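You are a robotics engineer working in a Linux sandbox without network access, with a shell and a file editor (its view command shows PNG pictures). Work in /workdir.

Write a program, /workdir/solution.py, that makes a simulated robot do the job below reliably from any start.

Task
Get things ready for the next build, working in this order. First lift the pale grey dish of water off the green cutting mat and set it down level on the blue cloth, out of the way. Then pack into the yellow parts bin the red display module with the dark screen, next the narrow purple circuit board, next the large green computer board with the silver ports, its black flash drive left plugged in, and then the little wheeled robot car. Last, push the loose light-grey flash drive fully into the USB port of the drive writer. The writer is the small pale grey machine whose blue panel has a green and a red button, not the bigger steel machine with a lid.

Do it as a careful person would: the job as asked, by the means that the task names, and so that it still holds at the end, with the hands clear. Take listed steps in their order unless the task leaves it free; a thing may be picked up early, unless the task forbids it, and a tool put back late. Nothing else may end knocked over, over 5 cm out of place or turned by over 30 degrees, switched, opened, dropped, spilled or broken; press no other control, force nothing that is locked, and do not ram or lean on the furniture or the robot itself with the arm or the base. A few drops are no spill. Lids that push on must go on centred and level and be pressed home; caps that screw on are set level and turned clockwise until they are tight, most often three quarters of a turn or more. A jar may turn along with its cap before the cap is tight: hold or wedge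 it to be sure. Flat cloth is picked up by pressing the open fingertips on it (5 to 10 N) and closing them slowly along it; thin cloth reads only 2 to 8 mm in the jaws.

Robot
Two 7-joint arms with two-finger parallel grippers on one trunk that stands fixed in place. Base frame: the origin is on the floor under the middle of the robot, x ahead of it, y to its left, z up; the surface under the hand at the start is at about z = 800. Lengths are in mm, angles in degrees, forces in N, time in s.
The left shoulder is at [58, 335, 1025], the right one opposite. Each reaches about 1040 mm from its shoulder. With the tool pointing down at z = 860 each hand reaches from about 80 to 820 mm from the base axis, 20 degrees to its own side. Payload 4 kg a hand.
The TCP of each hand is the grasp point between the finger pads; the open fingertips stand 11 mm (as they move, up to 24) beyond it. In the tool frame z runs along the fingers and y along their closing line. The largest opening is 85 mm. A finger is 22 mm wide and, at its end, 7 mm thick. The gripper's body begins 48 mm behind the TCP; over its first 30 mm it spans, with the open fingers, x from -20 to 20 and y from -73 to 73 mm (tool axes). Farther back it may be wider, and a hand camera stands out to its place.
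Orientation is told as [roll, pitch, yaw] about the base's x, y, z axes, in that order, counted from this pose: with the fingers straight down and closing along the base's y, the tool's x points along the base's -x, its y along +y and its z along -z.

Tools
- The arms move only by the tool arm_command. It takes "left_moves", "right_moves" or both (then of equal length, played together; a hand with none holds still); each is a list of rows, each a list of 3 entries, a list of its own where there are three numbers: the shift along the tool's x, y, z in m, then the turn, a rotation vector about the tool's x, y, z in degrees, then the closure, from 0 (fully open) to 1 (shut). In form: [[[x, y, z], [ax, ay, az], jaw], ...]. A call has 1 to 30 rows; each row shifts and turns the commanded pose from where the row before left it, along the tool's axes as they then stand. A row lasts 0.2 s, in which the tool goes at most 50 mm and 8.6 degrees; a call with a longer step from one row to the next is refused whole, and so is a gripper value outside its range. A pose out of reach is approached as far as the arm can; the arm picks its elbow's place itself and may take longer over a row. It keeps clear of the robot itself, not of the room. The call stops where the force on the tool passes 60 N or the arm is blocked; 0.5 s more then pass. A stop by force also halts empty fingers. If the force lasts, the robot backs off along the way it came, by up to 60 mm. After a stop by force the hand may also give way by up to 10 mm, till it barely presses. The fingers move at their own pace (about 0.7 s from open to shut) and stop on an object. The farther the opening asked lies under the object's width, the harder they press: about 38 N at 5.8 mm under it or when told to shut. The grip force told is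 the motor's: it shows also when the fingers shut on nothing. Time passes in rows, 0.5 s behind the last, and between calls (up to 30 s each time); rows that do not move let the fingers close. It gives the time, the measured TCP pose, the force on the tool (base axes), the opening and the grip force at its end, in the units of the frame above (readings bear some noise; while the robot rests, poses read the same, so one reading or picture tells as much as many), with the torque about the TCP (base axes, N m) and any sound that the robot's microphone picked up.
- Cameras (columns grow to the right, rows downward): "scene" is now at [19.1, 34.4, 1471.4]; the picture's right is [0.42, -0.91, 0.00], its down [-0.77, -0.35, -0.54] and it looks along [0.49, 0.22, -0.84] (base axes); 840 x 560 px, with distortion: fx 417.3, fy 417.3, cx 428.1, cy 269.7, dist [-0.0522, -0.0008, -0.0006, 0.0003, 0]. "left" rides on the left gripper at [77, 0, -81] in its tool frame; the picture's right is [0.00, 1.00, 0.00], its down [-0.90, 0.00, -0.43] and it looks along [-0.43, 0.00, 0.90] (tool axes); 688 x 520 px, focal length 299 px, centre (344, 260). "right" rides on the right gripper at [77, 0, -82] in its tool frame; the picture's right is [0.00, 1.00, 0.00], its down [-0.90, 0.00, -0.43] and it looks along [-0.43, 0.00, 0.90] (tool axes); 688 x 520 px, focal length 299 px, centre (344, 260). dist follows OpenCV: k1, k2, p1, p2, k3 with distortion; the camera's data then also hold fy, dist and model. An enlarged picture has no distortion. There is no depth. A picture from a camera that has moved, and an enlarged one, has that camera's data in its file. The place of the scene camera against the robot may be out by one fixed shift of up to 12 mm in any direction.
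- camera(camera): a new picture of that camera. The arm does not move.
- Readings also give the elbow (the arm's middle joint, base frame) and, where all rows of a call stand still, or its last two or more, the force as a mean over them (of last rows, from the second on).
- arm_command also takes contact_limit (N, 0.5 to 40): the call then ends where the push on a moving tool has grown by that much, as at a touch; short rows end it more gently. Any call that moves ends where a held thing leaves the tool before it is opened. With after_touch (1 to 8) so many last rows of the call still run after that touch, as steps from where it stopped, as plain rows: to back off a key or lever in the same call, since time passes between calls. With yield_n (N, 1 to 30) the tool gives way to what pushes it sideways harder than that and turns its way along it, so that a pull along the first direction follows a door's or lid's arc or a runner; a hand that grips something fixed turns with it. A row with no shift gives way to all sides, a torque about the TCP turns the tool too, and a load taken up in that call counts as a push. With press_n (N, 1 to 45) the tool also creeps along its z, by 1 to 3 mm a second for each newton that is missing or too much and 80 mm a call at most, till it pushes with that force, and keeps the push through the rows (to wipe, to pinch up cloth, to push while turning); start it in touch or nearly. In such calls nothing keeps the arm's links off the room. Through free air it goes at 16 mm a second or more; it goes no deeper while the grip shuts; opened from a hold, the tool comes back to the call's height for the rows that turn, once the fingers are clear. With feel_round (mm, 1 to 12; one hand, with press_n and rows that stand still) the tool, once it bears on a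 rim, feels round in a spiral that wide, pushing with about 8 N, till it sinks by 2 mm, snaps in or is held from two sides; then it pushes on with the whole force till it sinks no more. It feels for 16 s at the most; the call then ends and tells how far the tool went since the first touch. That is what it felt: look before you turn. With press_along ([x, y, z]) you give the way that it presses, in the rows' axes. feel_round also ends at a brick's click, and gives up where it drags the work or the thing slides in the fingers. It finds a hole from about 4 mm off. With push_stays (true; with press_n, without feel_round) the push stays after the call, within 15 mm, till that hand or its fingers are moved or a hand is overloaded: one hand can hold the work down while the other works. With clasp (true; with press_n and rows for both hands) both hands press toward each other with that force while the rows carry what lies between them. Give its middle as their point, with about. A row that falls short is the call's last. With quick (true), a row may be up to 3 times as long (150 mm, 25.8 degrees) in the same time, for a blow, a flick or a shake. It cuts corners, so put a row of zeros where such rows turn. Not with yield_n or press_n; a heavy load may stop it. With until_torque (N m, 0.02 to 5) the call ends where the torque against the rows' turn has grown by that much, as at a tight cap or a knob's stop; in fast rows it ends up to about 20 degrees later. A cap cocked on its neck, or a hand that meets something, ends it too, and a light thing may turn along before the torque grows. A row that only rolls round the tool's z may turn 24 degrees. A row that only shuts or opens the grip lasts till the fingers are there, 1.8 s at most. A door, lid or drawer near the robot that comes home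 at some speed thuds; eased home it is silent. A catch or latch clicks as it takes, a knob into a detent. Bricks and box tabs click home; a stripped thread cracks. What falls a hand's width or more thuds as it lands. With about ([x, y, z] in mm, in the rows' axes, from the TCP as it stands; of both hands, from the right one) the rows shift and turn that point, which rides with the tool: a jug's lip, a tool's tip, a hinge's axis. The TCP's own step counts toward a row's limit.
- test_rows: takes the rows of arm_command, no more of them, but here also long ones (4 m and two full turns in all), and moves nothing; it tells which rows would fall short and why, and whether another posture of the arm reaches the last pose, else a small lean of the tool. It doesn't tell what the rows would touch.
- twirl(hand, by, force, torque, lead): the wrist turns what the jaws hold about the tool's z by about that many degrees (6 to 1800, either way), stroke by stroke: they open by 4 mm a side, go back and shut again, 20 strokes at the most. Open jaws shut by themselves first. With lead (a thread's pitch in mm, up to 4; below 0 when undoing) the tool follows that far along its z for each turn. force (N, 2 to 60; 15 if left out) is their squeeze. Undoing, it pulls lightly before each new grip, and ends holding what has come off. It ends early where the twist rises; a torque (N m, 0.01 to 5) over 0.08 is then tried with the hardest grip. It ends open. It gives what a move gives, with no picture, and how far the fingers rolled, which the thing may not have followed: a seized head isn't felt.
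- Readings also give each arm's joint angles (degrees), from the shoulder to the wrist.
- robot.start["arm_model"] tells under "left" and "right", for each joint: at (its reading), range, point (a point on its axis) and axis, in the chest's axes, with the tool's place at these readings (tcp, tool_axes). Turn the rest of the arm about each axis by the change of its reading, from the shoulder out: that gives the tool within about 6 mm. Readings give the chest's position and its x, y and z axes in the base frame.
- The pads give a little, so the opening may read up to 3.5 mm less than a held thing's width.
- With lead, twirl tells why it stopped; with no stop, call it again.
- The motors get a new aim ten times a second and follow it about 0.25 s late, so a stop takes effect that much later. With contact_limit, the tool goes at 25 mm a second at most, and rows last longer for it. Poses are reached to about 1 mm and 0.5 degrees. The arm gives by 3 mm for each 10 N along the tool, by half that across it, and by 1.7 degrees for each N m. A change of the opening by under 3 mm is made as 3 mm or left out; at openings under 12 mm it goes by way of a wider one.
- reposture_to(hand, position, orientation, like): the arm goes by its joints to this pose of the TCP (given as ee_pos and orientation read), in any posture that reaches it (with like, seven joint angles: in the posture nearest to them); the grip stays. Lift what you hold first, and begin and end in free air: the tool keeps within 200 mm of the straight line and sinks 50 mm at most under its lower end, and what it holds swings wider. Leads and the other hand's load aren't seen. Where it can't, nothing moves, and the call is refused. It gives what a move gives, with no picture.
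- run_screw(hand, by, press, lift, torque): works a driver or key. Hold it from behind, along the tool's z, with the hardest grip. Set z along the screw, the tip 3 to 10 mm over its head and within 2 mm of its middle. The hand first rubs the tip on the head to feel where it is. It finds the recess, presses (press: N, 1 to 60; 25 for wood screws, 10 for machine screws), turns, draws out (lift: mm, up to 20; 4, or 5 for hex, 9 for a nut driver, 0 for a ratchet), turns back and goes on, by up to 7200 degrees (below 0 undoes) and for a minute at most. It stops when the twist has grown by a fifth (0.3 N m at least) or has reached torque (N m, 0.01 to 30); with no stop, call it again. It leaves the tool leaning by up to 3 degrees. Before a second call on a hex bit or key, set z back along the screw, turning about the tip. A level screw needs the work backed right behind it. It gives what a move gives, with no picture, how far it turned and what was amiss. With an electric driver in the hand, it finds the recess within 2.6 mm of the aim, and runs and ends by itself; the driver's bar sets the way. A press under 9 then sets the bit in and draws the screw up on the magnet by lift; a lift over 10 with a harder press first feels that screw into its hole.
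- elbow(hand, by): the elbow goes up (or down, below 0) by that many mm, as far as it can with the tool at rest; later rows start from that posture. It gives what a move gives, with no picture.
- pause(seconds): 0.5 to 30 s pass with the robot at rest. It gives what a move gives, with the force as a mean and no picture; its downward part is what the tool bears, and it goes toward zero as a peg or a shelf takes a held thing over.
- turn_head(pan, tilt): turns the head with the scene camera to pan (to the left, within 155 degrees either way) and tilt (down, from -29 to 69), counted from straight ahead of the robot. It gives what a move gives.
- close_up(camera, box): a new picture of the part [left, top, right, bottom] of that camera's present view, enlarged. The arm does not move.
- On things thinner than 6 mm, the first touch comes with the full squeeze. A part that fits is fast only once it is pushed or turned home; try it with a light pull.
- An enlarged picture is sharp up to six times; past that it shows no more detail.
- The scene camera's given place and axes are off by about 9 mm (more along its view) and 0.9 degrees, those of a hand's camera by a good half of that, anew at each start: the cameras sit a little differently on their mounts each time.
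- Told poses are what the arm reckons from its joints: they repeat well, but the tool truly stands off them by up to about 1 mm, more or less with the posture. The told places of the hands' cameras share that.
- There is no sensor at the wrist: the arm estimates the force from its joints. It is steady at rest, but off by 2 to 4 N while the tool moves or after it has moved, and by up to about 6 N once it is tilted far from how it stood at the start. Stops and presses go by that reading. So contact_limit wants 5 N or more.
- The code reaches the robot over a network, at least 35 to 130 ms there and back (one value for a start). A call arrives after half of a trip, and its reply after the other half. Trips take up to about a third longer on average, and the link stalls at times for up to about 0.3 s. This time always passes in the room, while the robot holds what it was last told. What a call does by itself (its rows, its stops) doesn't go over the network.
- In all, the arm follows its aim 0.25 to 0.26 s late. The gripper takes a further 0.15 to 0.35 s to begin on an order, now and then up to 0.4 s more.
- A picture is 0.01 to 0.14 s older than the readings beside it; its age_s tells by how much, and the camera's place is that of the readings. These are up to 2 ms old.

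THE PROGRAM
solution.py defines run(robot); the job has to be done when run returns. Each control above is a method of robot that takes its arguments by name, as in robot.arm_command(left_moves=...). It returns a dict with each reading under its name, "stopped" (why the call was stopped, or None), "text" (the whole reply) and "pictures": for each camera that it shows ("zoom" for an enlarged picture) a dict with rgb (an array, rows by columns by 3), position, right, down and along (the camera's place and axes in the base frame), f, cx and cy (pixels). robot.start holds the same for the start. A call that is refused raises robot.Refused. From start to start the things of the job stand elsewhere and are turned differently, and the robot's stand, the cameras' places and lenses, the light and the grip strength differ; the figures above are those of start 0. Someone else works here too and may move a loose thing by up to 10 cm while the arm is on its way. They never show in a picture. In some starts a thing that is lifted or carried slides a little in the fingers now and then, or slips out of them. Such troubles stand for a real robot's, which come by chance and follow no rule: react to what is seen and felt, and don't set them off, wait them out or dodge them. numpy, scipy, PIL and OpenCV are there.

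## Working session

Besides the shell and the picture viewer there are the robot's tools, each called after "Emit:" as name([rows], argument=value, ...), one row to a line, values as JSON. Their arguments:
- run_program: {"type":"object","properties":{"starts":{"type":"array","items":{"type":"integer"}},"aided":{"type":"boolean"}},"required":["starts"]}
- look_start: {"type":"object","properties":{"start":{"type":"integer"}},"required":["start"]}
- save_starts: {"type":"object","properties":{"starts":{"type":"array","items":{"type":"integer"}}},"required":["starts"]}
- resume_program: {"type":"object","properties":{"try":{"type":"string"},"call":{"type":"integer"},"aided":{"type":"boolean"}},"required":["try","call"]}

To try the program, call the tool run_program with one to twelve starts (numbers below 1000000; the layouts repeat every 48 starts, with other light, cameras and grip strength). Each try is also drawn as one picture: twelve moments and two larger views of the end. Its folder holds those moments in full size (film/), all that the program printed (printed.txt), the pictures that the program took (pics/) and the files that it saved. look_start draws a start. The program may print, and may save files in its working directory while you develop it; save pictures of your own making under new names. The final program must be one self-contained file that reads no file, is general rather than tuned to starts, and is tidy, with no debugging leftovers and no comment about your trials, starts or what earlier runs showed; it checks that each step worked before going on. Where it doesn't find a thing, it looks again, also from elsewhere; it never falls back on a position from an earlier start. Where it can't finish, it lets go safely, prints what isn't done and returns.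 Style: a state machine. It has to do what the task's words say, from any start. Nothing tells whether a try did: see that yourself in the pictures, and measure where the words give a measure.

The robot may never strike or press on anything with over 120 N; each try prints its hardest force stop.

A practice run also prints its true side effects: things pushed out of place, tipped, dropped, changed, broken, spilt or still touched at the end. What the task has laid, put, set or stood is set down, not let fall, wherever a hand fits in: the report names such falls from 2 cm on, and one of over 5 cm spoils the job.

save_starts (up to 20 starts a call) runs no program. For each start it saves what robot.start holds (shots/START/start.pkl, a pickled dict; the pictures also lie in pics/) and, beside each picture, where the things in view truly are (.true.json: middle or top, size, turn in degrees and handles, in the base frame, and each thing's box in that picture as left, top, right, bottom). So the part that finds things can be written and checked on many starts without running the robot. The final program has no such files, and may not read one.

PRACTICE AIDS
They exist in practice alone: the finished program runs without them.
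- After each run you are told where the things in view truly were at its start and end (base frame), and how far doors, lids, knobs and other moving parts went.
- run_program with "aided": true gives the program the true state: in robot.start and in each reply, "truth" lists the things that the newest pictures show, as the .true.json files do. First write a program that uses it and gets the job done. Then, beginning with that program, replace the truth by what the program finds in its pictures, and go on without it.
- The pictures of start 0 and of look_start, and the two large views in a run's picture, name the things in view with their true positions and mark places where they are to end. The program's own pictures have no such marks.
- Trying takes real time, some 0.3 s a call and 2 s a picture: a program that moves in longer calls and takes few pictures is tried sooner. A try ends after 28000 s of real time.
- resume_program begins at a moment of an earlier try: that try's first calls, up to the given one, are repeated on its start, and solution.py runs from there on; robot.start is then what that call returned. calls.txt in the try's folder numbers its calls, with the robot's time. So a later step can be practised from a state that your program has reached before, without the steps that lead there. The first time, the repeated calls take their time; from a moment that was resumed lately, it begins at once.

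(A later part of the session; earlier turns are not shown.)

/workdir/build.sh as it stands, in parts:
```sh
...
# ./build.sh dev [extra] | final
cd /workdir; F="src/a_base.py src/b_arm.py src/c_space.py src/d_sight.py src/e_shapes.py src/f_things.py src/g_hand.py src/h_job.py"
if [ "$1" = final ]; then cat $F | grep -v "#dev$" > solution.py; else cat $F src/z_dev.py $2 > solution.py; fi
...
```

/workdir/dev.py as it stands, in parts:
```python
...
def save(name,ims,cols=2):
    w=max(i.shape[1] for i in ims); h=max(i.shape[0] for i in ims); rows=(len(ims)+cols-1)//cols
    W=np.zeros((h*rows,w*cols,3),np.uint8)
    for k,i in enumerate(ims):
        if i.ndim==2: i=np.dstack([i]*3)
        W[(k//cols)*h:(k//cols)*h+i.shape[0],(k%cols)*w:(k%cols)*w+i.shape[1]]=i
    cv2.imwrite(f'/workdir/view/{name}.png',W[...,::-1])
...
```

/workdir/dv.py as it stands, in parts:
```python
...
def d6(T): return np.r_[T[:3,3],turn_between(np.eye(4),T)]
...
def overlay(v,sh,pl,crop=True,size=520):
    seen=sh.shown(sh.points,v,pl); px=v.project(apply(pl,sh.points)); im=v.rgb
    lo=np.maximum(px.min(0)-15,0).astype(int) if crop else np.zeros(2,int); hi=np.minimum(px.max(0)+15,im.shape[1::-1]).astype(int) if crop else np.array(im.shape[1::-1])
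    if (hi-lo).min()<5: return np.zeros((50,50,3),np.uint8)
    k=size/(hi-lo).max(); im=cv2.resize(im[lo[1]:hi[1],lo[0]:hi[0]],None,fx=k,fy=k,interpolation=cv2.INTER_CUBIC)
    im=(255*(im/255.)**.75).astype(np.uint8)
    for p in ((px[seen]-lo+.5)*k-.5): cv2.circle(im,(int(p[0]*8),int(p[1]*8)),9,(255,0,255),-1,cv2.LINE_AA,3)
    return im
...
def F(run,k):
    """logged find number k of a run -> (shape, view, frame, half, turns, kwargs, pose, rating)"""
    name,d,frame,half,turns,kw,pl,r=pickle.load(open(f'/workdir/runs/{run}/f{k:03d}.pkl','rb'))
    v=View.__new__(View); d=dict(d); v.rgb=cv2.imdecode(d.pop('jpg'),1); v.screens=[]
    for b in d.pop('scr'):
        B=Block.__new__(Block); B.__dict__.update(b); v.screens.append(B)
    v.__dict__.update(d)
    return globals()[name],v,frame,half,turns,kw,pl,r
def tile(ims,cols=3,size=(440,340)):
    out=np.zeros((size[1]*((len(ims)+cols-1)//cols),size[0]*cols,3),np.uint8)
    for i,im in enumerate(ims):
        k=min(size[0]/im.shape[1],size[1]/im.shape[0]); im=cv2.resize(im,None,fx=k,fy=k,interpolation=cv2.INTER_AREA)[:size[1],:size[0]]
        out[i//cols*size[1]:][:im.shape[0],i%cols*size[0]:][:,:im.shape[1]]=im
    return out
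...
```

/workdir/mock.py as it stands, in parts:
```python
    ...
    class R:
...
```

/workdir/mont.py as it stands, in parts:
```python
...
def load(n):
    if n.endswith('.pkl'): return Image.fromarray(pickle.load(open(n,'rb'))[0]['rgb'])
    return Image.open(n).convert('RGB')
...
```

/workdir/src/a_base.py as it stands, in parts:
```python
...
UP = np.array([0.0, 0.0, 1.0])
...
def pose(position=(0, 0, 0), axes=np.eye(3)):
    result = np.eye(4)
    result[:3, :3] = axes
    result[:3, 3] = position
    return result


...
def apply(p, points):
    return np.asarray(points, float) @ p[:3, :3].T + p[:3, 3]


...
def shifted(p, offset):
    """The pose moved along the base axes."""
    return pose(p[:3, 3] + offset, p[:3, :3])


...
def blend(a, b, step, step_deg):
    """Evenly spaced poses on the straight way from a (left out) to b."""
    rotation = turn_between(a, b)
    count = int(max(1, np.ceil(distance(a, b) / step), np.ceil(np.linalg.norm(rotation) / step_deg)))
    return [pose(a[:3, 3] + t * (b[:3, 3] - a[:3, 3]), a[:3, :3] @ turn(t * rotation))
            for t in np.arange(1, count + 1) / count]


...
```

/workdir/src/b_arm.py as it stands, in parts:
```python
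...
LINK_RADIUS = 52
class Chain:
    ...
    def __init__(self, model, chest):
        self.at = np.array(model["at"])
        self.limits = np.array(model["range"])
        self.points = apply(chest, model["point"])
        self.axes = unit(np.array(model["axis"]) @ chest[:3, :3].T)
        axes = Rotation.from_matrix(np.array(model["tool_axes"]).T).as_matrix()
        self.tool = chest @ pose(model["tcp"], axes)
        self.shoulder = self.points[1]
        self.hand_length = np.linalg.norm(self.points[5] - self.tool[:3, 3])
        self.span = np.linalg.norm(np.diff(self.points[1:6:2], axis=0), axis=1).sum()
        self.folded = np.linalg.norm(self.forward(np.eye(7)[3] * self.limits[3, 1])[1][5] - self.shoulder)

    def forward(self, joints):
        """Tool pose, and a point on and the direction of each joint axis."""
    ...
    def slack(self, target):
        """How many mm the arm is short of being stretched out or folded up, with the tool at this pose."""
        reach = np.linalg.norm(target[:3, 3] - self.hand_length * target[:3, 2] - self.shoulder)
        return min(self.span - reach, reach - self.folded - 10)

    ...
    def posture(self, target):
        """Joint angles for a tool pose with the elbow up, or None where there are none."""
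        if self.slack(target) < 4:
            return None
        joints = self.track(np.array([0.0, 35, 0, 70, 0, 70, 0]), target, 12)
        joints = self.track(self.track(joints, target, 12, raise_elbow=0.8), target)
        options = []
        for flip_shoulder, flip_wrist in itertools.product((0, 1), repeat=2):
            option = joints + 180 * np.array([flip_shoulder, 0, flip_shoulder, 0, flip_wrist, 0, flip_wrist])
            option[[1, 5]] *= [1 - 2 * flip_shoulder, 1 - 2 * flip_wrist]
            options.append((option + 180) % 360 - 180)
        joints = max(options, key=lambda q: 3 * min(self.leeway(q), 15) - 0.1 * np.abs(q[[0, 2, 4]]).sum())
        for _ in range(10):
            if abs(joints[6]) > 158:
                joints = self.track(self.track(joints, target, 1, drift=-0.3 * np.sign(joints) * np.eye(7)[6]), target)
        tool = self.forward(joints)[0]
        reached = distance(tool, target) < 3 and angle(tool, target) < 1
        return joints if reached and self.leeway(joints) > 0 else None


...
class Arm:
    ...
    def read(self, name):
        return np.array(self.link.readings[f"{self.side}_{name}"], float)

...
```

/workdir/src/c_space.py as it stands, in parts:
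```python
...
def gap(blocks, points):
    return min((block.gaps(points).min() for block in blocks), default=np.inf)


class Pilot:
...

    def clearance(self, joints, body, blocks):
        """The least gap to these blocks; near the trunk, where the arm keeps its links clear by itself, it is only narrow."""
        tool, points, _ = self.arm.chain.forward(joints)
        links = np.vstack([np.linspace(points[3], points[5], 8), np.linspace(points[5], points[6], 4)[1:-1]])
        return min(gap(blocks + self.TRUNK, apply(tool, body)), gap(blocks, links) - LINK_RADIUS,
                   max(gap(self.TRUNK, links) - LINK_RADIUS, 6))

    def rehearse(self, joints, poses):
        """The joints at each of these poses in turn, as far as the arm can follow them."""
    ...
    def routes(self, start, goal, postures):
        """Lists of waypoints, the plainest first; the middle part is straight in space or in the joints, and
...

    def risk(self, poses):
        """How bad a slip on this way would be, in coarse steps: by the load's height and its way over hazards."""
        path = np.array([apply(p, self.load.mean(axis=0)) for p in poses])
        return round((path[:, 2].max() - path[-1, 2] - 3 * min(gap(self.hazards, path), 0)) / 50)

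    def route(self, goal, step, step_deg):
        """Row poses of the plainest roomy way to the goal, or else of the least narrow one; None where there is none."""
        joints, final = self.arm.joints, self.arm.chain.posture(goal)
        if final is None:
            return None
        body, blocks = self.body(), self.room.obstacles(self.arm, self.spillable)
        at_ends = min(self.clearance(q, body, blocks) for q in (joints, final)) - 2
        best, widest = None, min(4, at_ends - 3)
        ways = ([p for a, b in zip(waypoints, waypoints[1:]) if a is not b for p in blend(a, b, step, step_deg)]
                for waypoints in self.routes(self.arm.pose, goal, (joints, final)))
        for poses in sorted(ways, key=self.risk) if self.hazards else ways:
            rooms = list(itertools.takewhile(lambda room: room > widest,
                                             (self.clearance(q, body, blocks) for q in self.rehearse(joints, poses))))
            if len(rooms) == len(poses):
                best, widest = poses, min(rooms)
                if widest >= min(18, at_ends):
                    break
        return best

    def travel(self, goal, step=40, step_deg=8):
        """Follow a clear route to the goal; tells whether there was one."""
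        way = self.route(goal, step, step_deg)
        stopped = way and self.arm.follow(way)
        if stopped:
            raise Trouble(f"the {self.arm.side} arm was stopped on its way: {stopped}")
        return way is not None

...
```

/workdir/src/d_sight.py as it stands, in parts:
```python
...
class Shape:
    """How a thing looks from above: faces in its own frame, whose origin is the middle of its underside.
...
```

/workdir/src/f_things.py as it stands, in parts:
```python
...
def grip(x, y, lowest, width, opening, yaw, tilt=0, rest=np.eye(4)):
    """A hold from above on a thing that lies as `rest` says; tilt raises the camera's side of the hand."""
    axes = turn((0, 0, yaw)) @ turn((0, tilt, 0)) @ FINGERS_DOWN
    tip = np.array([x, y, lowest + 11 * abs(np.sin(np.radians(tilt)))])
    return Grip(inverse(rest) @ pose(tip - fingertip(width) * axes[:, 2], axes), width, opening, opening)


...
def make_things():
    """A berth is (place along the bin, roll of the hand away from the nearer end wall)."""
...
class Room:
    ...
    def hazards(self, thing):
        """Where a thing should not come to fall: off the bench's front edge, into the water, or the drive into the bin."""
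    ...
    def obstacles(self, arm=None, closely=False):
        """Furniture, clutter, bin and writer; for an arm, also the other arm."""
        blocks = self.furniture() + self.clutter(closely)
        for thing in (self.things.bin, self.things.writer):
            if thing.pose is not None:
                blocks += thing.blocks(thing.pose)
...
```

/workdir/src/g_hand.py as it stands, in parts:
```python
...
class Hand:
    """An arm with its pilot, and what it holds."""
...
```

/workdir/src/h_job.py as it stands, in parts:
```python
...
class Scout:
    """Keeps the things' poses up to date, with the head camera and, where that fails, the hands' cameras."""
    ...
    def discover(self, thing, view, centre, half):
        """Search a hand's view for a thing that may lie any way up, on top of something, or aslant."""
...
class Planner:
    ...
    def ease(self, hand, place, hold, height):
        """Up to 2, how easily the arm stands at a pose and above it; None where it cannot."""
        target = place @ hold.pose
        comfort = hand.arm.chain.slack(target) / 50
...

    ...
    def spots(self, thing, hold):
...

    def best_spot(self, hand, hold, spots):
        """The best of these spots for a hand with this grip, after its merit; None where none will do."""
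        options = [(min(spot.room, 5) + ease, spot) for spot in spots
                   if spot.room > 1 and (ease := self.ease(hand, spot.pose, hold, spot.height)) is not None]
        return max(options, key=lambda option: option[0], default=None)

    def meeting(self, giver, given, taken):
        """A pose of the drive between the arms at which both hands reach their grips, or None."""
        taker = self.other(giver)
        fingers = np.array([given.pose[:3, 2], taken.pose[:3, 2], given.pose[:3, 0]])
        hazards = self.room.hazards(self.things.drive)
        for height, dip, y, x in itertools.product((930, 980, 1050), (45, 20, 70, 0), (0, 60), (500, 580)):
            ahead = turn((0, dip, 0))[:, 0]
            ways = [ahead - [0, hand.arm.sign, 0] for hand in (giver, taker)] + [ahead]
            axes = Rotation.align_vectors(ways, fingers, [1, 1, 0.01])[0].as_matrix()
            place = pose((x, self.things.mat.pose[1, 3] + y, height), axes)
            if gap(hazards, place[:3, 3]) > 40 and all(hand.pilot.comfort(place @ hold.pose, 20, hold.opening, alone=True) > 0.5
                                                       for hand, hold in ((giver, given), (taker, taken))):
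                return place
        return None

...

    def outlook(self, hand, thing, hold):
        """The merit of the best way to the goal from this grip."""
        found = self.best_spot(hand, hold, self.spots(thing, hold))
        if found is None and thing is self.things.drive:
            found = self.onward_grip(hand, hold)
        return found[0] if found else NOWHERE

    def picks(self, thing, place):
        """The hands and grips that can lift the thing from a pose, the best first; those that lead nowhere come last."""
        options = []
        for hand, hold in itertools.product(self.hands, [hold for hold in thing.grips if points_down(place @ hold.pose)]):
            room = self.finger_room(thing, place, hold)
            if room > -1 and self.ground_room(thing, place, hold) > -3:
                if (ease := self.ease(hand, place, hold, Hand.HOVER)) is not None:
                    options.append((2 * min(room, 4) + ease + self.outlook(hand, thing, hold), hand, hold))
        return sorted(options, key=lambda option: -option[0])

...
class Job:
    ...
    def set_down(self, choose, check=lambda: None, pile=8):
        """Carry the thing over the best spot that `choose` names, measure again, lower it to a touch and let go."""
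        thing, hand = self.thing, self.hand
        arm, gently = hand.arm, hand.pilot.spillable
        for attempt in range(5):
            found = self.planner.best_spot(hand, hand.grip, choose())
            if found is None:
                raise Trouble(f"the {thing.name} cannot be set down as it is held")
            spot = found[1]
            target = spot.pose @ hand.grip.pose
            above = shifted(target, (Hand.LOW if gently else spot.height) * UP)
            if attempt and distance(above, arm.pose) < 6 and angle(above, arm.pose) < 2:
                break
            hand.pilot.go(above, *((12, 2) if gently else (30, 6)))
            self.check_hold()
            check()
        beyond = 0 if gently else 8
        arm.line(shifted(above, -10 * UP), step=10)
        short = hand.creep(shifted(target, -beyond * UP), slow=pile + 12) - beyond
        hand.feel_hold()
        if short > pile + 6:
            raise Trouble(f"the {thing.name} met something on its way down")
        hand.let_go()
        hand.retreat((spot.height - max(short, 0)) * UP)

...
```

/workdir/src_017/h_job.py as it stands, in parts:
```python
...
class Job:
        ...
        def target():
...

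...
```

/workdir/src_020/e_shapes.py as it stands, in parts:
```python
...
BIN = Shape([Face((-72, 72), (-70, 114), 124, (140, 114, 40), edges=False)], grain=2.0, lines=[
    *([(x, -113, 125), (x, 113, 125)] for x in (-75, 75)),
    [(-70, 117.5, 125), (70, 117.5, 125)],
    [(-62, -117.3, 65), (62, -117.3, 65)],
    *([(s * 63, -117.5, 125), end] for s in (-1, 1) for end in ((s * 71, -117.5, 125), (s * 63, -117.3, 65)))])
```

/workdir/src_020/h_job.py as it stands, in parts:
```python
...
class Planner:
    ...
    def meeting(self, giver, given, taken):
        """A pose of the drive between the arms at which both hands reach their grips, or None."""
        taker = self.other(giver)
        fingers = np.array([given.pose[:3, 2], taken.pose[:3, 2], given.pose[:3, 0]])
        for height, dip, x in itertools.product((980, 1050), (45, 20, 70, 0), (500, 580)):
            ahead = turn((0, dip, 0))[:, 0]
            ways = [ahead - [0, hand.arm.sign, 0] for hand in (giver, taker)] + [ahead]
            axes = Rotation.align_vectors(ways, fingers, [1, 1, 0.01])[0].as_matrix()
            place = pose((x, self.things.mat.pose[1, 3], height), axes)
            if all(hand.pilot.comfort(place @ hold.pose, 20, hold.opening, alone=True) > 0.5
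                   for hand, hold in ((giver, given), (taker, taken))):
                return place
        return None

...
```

```bash
cd /workdir; python - <<'EOF'
def sub(f,a,b,n=1):
    s=open(f).read(); assert s.count(a)>=1,(f,a); 
    if n==1: assert s.count(a)==1,(f,a,s.count(a))
    open(f,'w').write(s.replace(a,b))
f='src/b_arm.py'
sub(f,'''        """Joint angles for a tool pose with the elbow up, or None where there are none."""
        if self.slack(target) < 4:
            return None
        joints''','''        """Joint angles for a tool pose with the elbow up, or None where there are none."""
        key = target.round(3).tobytes()
        if key not in self.postures:
            self.postures[key] = self.solve(target) if self.slack(target) >= 4 else None
        return self.postures[key]

    def solve(self, target):
        joints''')
sub(f,'''[1][5] - self.shoulder)
''','''[1][5] - self.shoulder)
        self.postures = {}
''')
f='src/c_space.py'
sub(f,'''    def clearance(self, joints, body, blocks):
        """The least gap to these blocks; near the trunk, where the arm keeps its links clear by itself, it is only narrow."""''','''    def clearance(self, joints, body, blocks, narrow=6):
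        """The least gap to these blocks; near the trunk, where the arm keeps its links clear by itself, it is only narrow."""''')
sub(f,'- LINK_RADIUS, 6))','- LINK_RADIUS, narrow))')
s=open(f).read(); a=s.index('    def risk('); b=s.index('    def travel(')
s=s[:a]+'''    def risk(self, poses):
        """How bad a slip on this way would be, in coarse steps: by the load's height and its way over hazards."""
        if not len(self.load):
            return 0
        path = np.array([apply(p, self.load.mean(axis=0)) for p in poses])
        return round((path[:, 2].max() - path[-1, 2] - 3 * min(gap(self.hazards, path), 0)) / 50)

    def route(self, goal, step, step_deg):
        """Row poses of the plainest roomy way to the goal, or else of the least narrow one; None where there is none."""
        joints, final = self.arm.joints, self.arm.chain.posture(goal)
        if final is None:
            return None
        body, blocks = self.body(), self.room.obstacles(self.arm, self.spillable)
        narrow = 16 if len(self.load) else 6
        roomy = min(18, *(self.clearance(q, body, blocks, narrow) - 2 for q in (joints, final)))
        ways = ([p for a, b in zip(waypoints, waypoints[1:]) if a is not b for p in blend(a, b, step, step_deg)]
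                for waypoints in self.routes(self.arm.pose, goal, (joints, final)))
        best, merit = None, -np.inf
        for poses in sorted(ways, key=self.risk) if len(self.load) else ways:
            cost = 2 * self.risk(poses)
            if merit >= roomy - cost:
                break
            rooms = list(itertools.takewhile(lambda room: room > max(min(4, roomy - 3), merit + cost),
                                             (self.clearance(q, body, blocks, narrow) for q in self.rehearse(joints, poses))))
            if len(rooms) == len(poses):
                best, merit = poses, min(*rooms, roomy) - cost
        return best

'''+s[b:]
open(f,'w').write(s)
f='src/h_job.py'
sub(f,'(930, 980, 1050)','(980, 1050)')
sub(f,'''    def best_spot(self, hand, hold, spots):
        """The best of these spots for a hand with this grip, after its merit; None where none will do."""
        options = [(min(spot.room, 5) + ease, spot) for spot in spots
                   if spot.room > 1 and (ease := self.ease(hand, spot.pose, hold, spot.height)) is not None]
        return max(options, key=lambda option: option[0], default=None)
''','''    def best_spot(self, hand, hold, spots, joints=None):
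        """The best of these spots for a hand with this grip that comes from these joints, after its merit; or None."""
        options = []
        for spot in spots:
            if spot.room > 1 and (ease := self.ease(hand, spot.pose, hold, spot.height)) is not None:
                final = hand.arm.chain.posture(shifted(spot.pose @ hold.pose, spot.height * UP))
                swing = 0 if joints is None else np.linalg.norm(final - joints) / 180
                options.append((min(spot.room, 5) + ease - swing ** 3, spot))
        return max(options, key=lambda option: option[0], default=None)
''')
sub(f,'''    def outlook(self, hand, thing, hold):
        """The merit of the best way to the goal from this grip."""
        found = self.best_spot(hand, hold, self.spots(thing, hold))
''','''    def outlook(self, hand, thing, place, hold):
        """The merit of the best way to the goal with the thing taken from this place in this grip."""
        joints = hand.arm.chain.posture(shifted(place @ hold.pose, Hand.HOVER * UP))
        found = self.best_spot(hand, hold, self.spots(thing, hold), joints)
''')
sub(f,'self.outlook(hand, thing, hold)','self.outlook(hand, thing, place, hold)')
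sub(f,'found = self.planner.best_spot(hand, hand.grip, choose())','found = self.planner.best_spot(hand, hand.grip, choose(), arm.joints)')
EOF
FLY=215 SKIP=1 ./mr
```

```text
0 ho 1 15s ;1 ho 2 18s de:pur n18 top150 x281 d386 | ai:fla n27 top230 x500 d325 b172 | ;2 ho 1 16s ;3 ho 1 21s ;4 ho 1 18s de:pur n21 top150 x295 d402 | ;5 ho 1 22s U l hand_over | U l align | al:fla n8 top257 x720 d349 b398 | al:fla n47 top230 x415 d41 b324 | ;6 ho 1 20s de:pur n18 top150 x299 d398 | ha:fla n44 top230 x550 d348 b227 | ai:fla n24 top232 x550 d348 b234 | ;7 ho 1 18s ;8 ho 1 16s ;9 ho 1 18s ha:fla n62 top240 x486 d348 b88 | ;10 ho 1 18s ;11 ho 1 16s ;12 ho 1 16s de:dis n22 top151 x286 d317 | ;13 ho 1 15s ;14 ho 2 19s ;15 ho 1 19s de:pur n18 top150 x297 d400 | ai:fla n37 top290 x393 d218 b141 | ;16 ho 1 20s ;17 ho 1 21s ha:fla n60 top280 x569 d376 b150 | ;18 ho 2 22s U r hand_over | ha:fla n10 top231 x405 d490 b6 | ha:fla n32 top240 x302 d364 b-50 | ;19 ho 1 20s ;20 ho 1 22s ai:fla n32 top232 x547 d348 b138 | ;21 ho 1 23s ;22 ho 1 20s ;23 ho 1 23s ;24 ho 1 20s ;25 ho 1 18s ;26 ho 1 22s ha:fla n46 top230 x600 d376 b210 | ;27 ho 1 21s ;28 ho 2 18s de:dis n22 top151 x299 d315 | ai:fla n28 top240 x483 d348 b83 | ;29 ho 2 20s ;30 ho 1 20s ai:fla n38 top280 x387 d222 b151 | ;31 ho 1 21s ;32 ho 1 18s ;33 ho 1 18s ;34 ho 2 18s ;35 ho 2 24s U r hand_over | ha:fla n10 top231 x405 d490 b-50 | ha:fla n32 top240 x302 d364 b-50 | U r hand_over | ai:fla n41 top589 x537 d364 b70 | ;36 ho 1 20s de:dis n22 top181 x292 d379 | ha:fla n44 top230 x550 d348 b236 | ;37 ho 2 24s U r hand_over | ha:fla n11 top231 x547 d614 b59 | ha:fla n32 top240 x352 d393 b-50 | ;38 ho 1 21s de:pur n18 top150 x286 d396 | ;39 ho 2 21s ;40 ho 1 21s ;41 ho 1 20s ai:fla n33 top310 x483 d278 b159 | ;42 ho 1 16s ;43 ho 1 21s ha:fla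 n46 top230 x600 d376 b215 | ;44 ho 1 20s de:pur n20 top150 x282 d402 | ai:fla n37 top286 x393 d218 b176 | ;45 ho 1 22s ;46 ho 1 19s de:pur n18 top150 x270 d394 | ;47 ho 1 19s 
```

```bash
cd /workdir; grep -n "BIN" runs/020_start79/log.txt | cut -c1-50 | sed -n '4,8p'; grep -n "DRIVE" runs/020_start62/log.txt | awk '$7>440 && $7<475 && $8<0 && $8>-40' | cut -c1-90 | head -8; cat > /tmp/t.py <<'EOF'
exec(open('/workdir/plan48.py').read().split("if __name__")[0])
import re
def log(*a,**k): print(*a)
th=make_things(); S=Scout.__new__(Scout)
_f=Shape.find
def fnd(self,*a,**k):
    r=_f(self,*a,**k); R.append('%.2f'%r.rating); return r
Shape.find=fnd
ims=[]
def go(run,k,t,c,half):
    global R; R=[]
    v=F(run,k)[1]; t.lifted=True; t.pose=None; t0=time.time(); ok=S.discover(t,v,c,half)
    print(run,k,t.name,ok,t.pose is not None and d6(t.pose).round(),*R,'%.0fs'%(time.time()-t0))
    if ok: ims.append(overlay(v,t.shape,t.pose,True,420))
def hand_views(run):
    return [int(k) for k in re.findall(r'find#(\d+) BIN',open(f'/workdir/runs/{run}/log.txt').read()) if F(run,int(k))[1].pose[2,3]<1350]
k=hand_views('020_start79')[1]; c=F('020_start79',k)[6][:3,3]
for t in (th.display,th.purple): go('020_start79',k,t,c,90)
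k=hand_views('020_start62')[3]; c=F('020_start62',k)[6][:3,3]
for t in (th.purple,th.green): go('020_start62',k,t,c,90)
save('f',[tile(ims,3)],1)
EOF
timeout 560 python /tmp/t.py
```

```text
29:   find#6 BIN call 41 r 0.71 255.7 -194.6 799.9
96:   find#35 BIN call 91 r 0.72 257.2 -194.5 799.
97:   find#36 BIN call 92 r 0.71 257.1 -194.5 799.
100:   find#37 BIN call 95 r 0.68 256.7 -195.3 799
161:   find#67 BIN call 163 r 0.72 257.2 -194.5 79
020_start79 37 display module True [ 288. -162.  802.    3.   -4. -149.] 0.23 1.62 5s
020_start79 37 purple circuit board False False 0.28 0.22 0.26 0.24 0.28 0.42 0.27 0.41 0.22 0.29 0.18 0.21 0.29 0.23 0.13 0.57 0.25 0.62 0.30 0.58 0.29 0.38 45s
020_start62 58 purple circuit board True [ 353. -282.  808.   25.   -8.  -48.] 0.56 0.95 0.57 1.32 0.57 1.36 12s
020_start62 58 green computer board False False 0.35 0.46 0.31 0.40 0.40 0.40 0.33 0.47 0.34 0.44 0.35 0.37 0.19 0.36 0.11 0.41 0.32 0.34 0.32 0.47 0.35 0.65 84s
```

```bash
cd /workdir; ls; ls src; wc -l src/*.py; cat build.sh; cat src/x8.py
```

```text
__pycache__
bintest.py
build.sh
caltest.py
caltest2.py
dbg.py
dd.py
dev.py
dtest.py
dv.py
lg
mock.py
mockrun.py
mont.py
mr
pics
plan48.py
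plan48.txt
rall.py
refine.py
runs
shots
solution.py
src
src_017
src_018
src_020
start0
summ.py
summ2.py
view
why.py
wit.py
a_base.py
b_arm.py
c_space.py
d_sight.py
e_shapes.py
f_things.py
g_hand.py
h_job.py
kin0.py
x1.py
x2.py
x3.py
x4.py
x5.py
x6.py
x7.py
x8.py
xlib.py
z_dev.py
   225 src/a_base.py
   197 src/b_arm.py
   223 src/c_space.py
   258 src/d_sight.py
    87 src/e_shapes.py
   188 src/f_things.py
   185 src/g_hand.py
   787 src/h_job.py
    22 src/kin0.py
    24 src/x1.py
    31 src/x2.py
    26 src/x3.py
    23 src/x4.py
    51 src/x5.py
    42 src/x6.py
    92 src/x7.py
    40 src/x8.py
    52 src/xlib.py
    46 src/z_dev.py
  2599 total
#!/bin/bash
# ./build.sh dev [extra] | final
cd /workdir; F="src/a_base.py src/b_arm.py src/c_space.py src/d_sight.py src/e_shapes.py src/f_things.py src/g_hand.py src/h_job.py"
if [ "$1" = final ]; then cat $F | grep -v "#dev$" > solution.py; else cat $F src/z_dev.py $2 > solution.py; fi
python -m py_compile solution.py && wc -l solution.py

# ---- experiment: look at the undersides
def keep(name, v, **more):
    d={k_:x for k_,x in v.__dict__.items() if k_ not in('tones','screens')}; d.update(more); _pk.dump(d,open(name+'.pkl','wb'))
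def show_under(job):
    hand=job.hand; other=job.planner.other(hand); th=job.thing; s=hand.arm.sign
    hand.check_hold()
    opts=[]
    for up,x,z,roll,fw in itertools.product((20,10,0),(480,560),(1080,1130,1030),(0,90,180,270),(20,0,40)):
        d=turn((0,0,s*fw))@np.array([0,-s*np.cos(np.radians(up)),np.sin(np.radians(up))])
        T=square_to((x,s*20,z),d)@upright(0,0,0,roll)
        c=hand.pilot.comfort(T,20)
        if c>0.6: opts.append(T)
        if len(opts)>6: break
    for T in opts:
        if hand.pilot.travel(T,20,5): break
    else: log('no show pose'); return
    place=hand.load_pose; n=-place[:3,2]; c=apply(place,th.points).mean(0); k=0; used=[]
    cands=[]
    for span,lean,aside,roll in itertools.product((230,290),range(20,111,10),range(-120,121,15),(0,90,180,270)):
        T=other.lookout(c,span,lean,aside,roll); e=unit(apply(T,other.arm.camera.mount[:3,3])-c)
        if e@n>0.75 and other.arm.chain.slack(T)>20: cands.append((e@n-span/2000-angle(pose(axes=tool_axes(180)),T)/1500,T,e))
    for _,T,e in sorted(cands,key=lambda a:-a[0]):
        if any(e@u>np.cos(np.radians(24)) for u in used): continue
        if other.pilot.comfort(T,20)>0.3 and other.pilot.travel(T):
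            used.append(e); v=other.look(th.surroundings(place,15)); keep('u_%s_%d'%(th.name.split()[0],k),v,place=place); k+=1
            log('view',e@n)
            if k==3: break
    other.pilot.park()
    hand.pilot.go(hand.refuge,20,5)
_dispatch=Job.dispatch
_SHOWN=set()
def dispatch(self):
    if self.thing.name not in _SHOWN:
        _SHOWN.add(self.thing.name); show_under(self)
    return _dispatch(self)
Job.dispatch=dispatch
def run(robot):
    job=Job(robot); job.errands.pop(0); job.errands.pop(); job.finish=lambda:None
    job.run()
```

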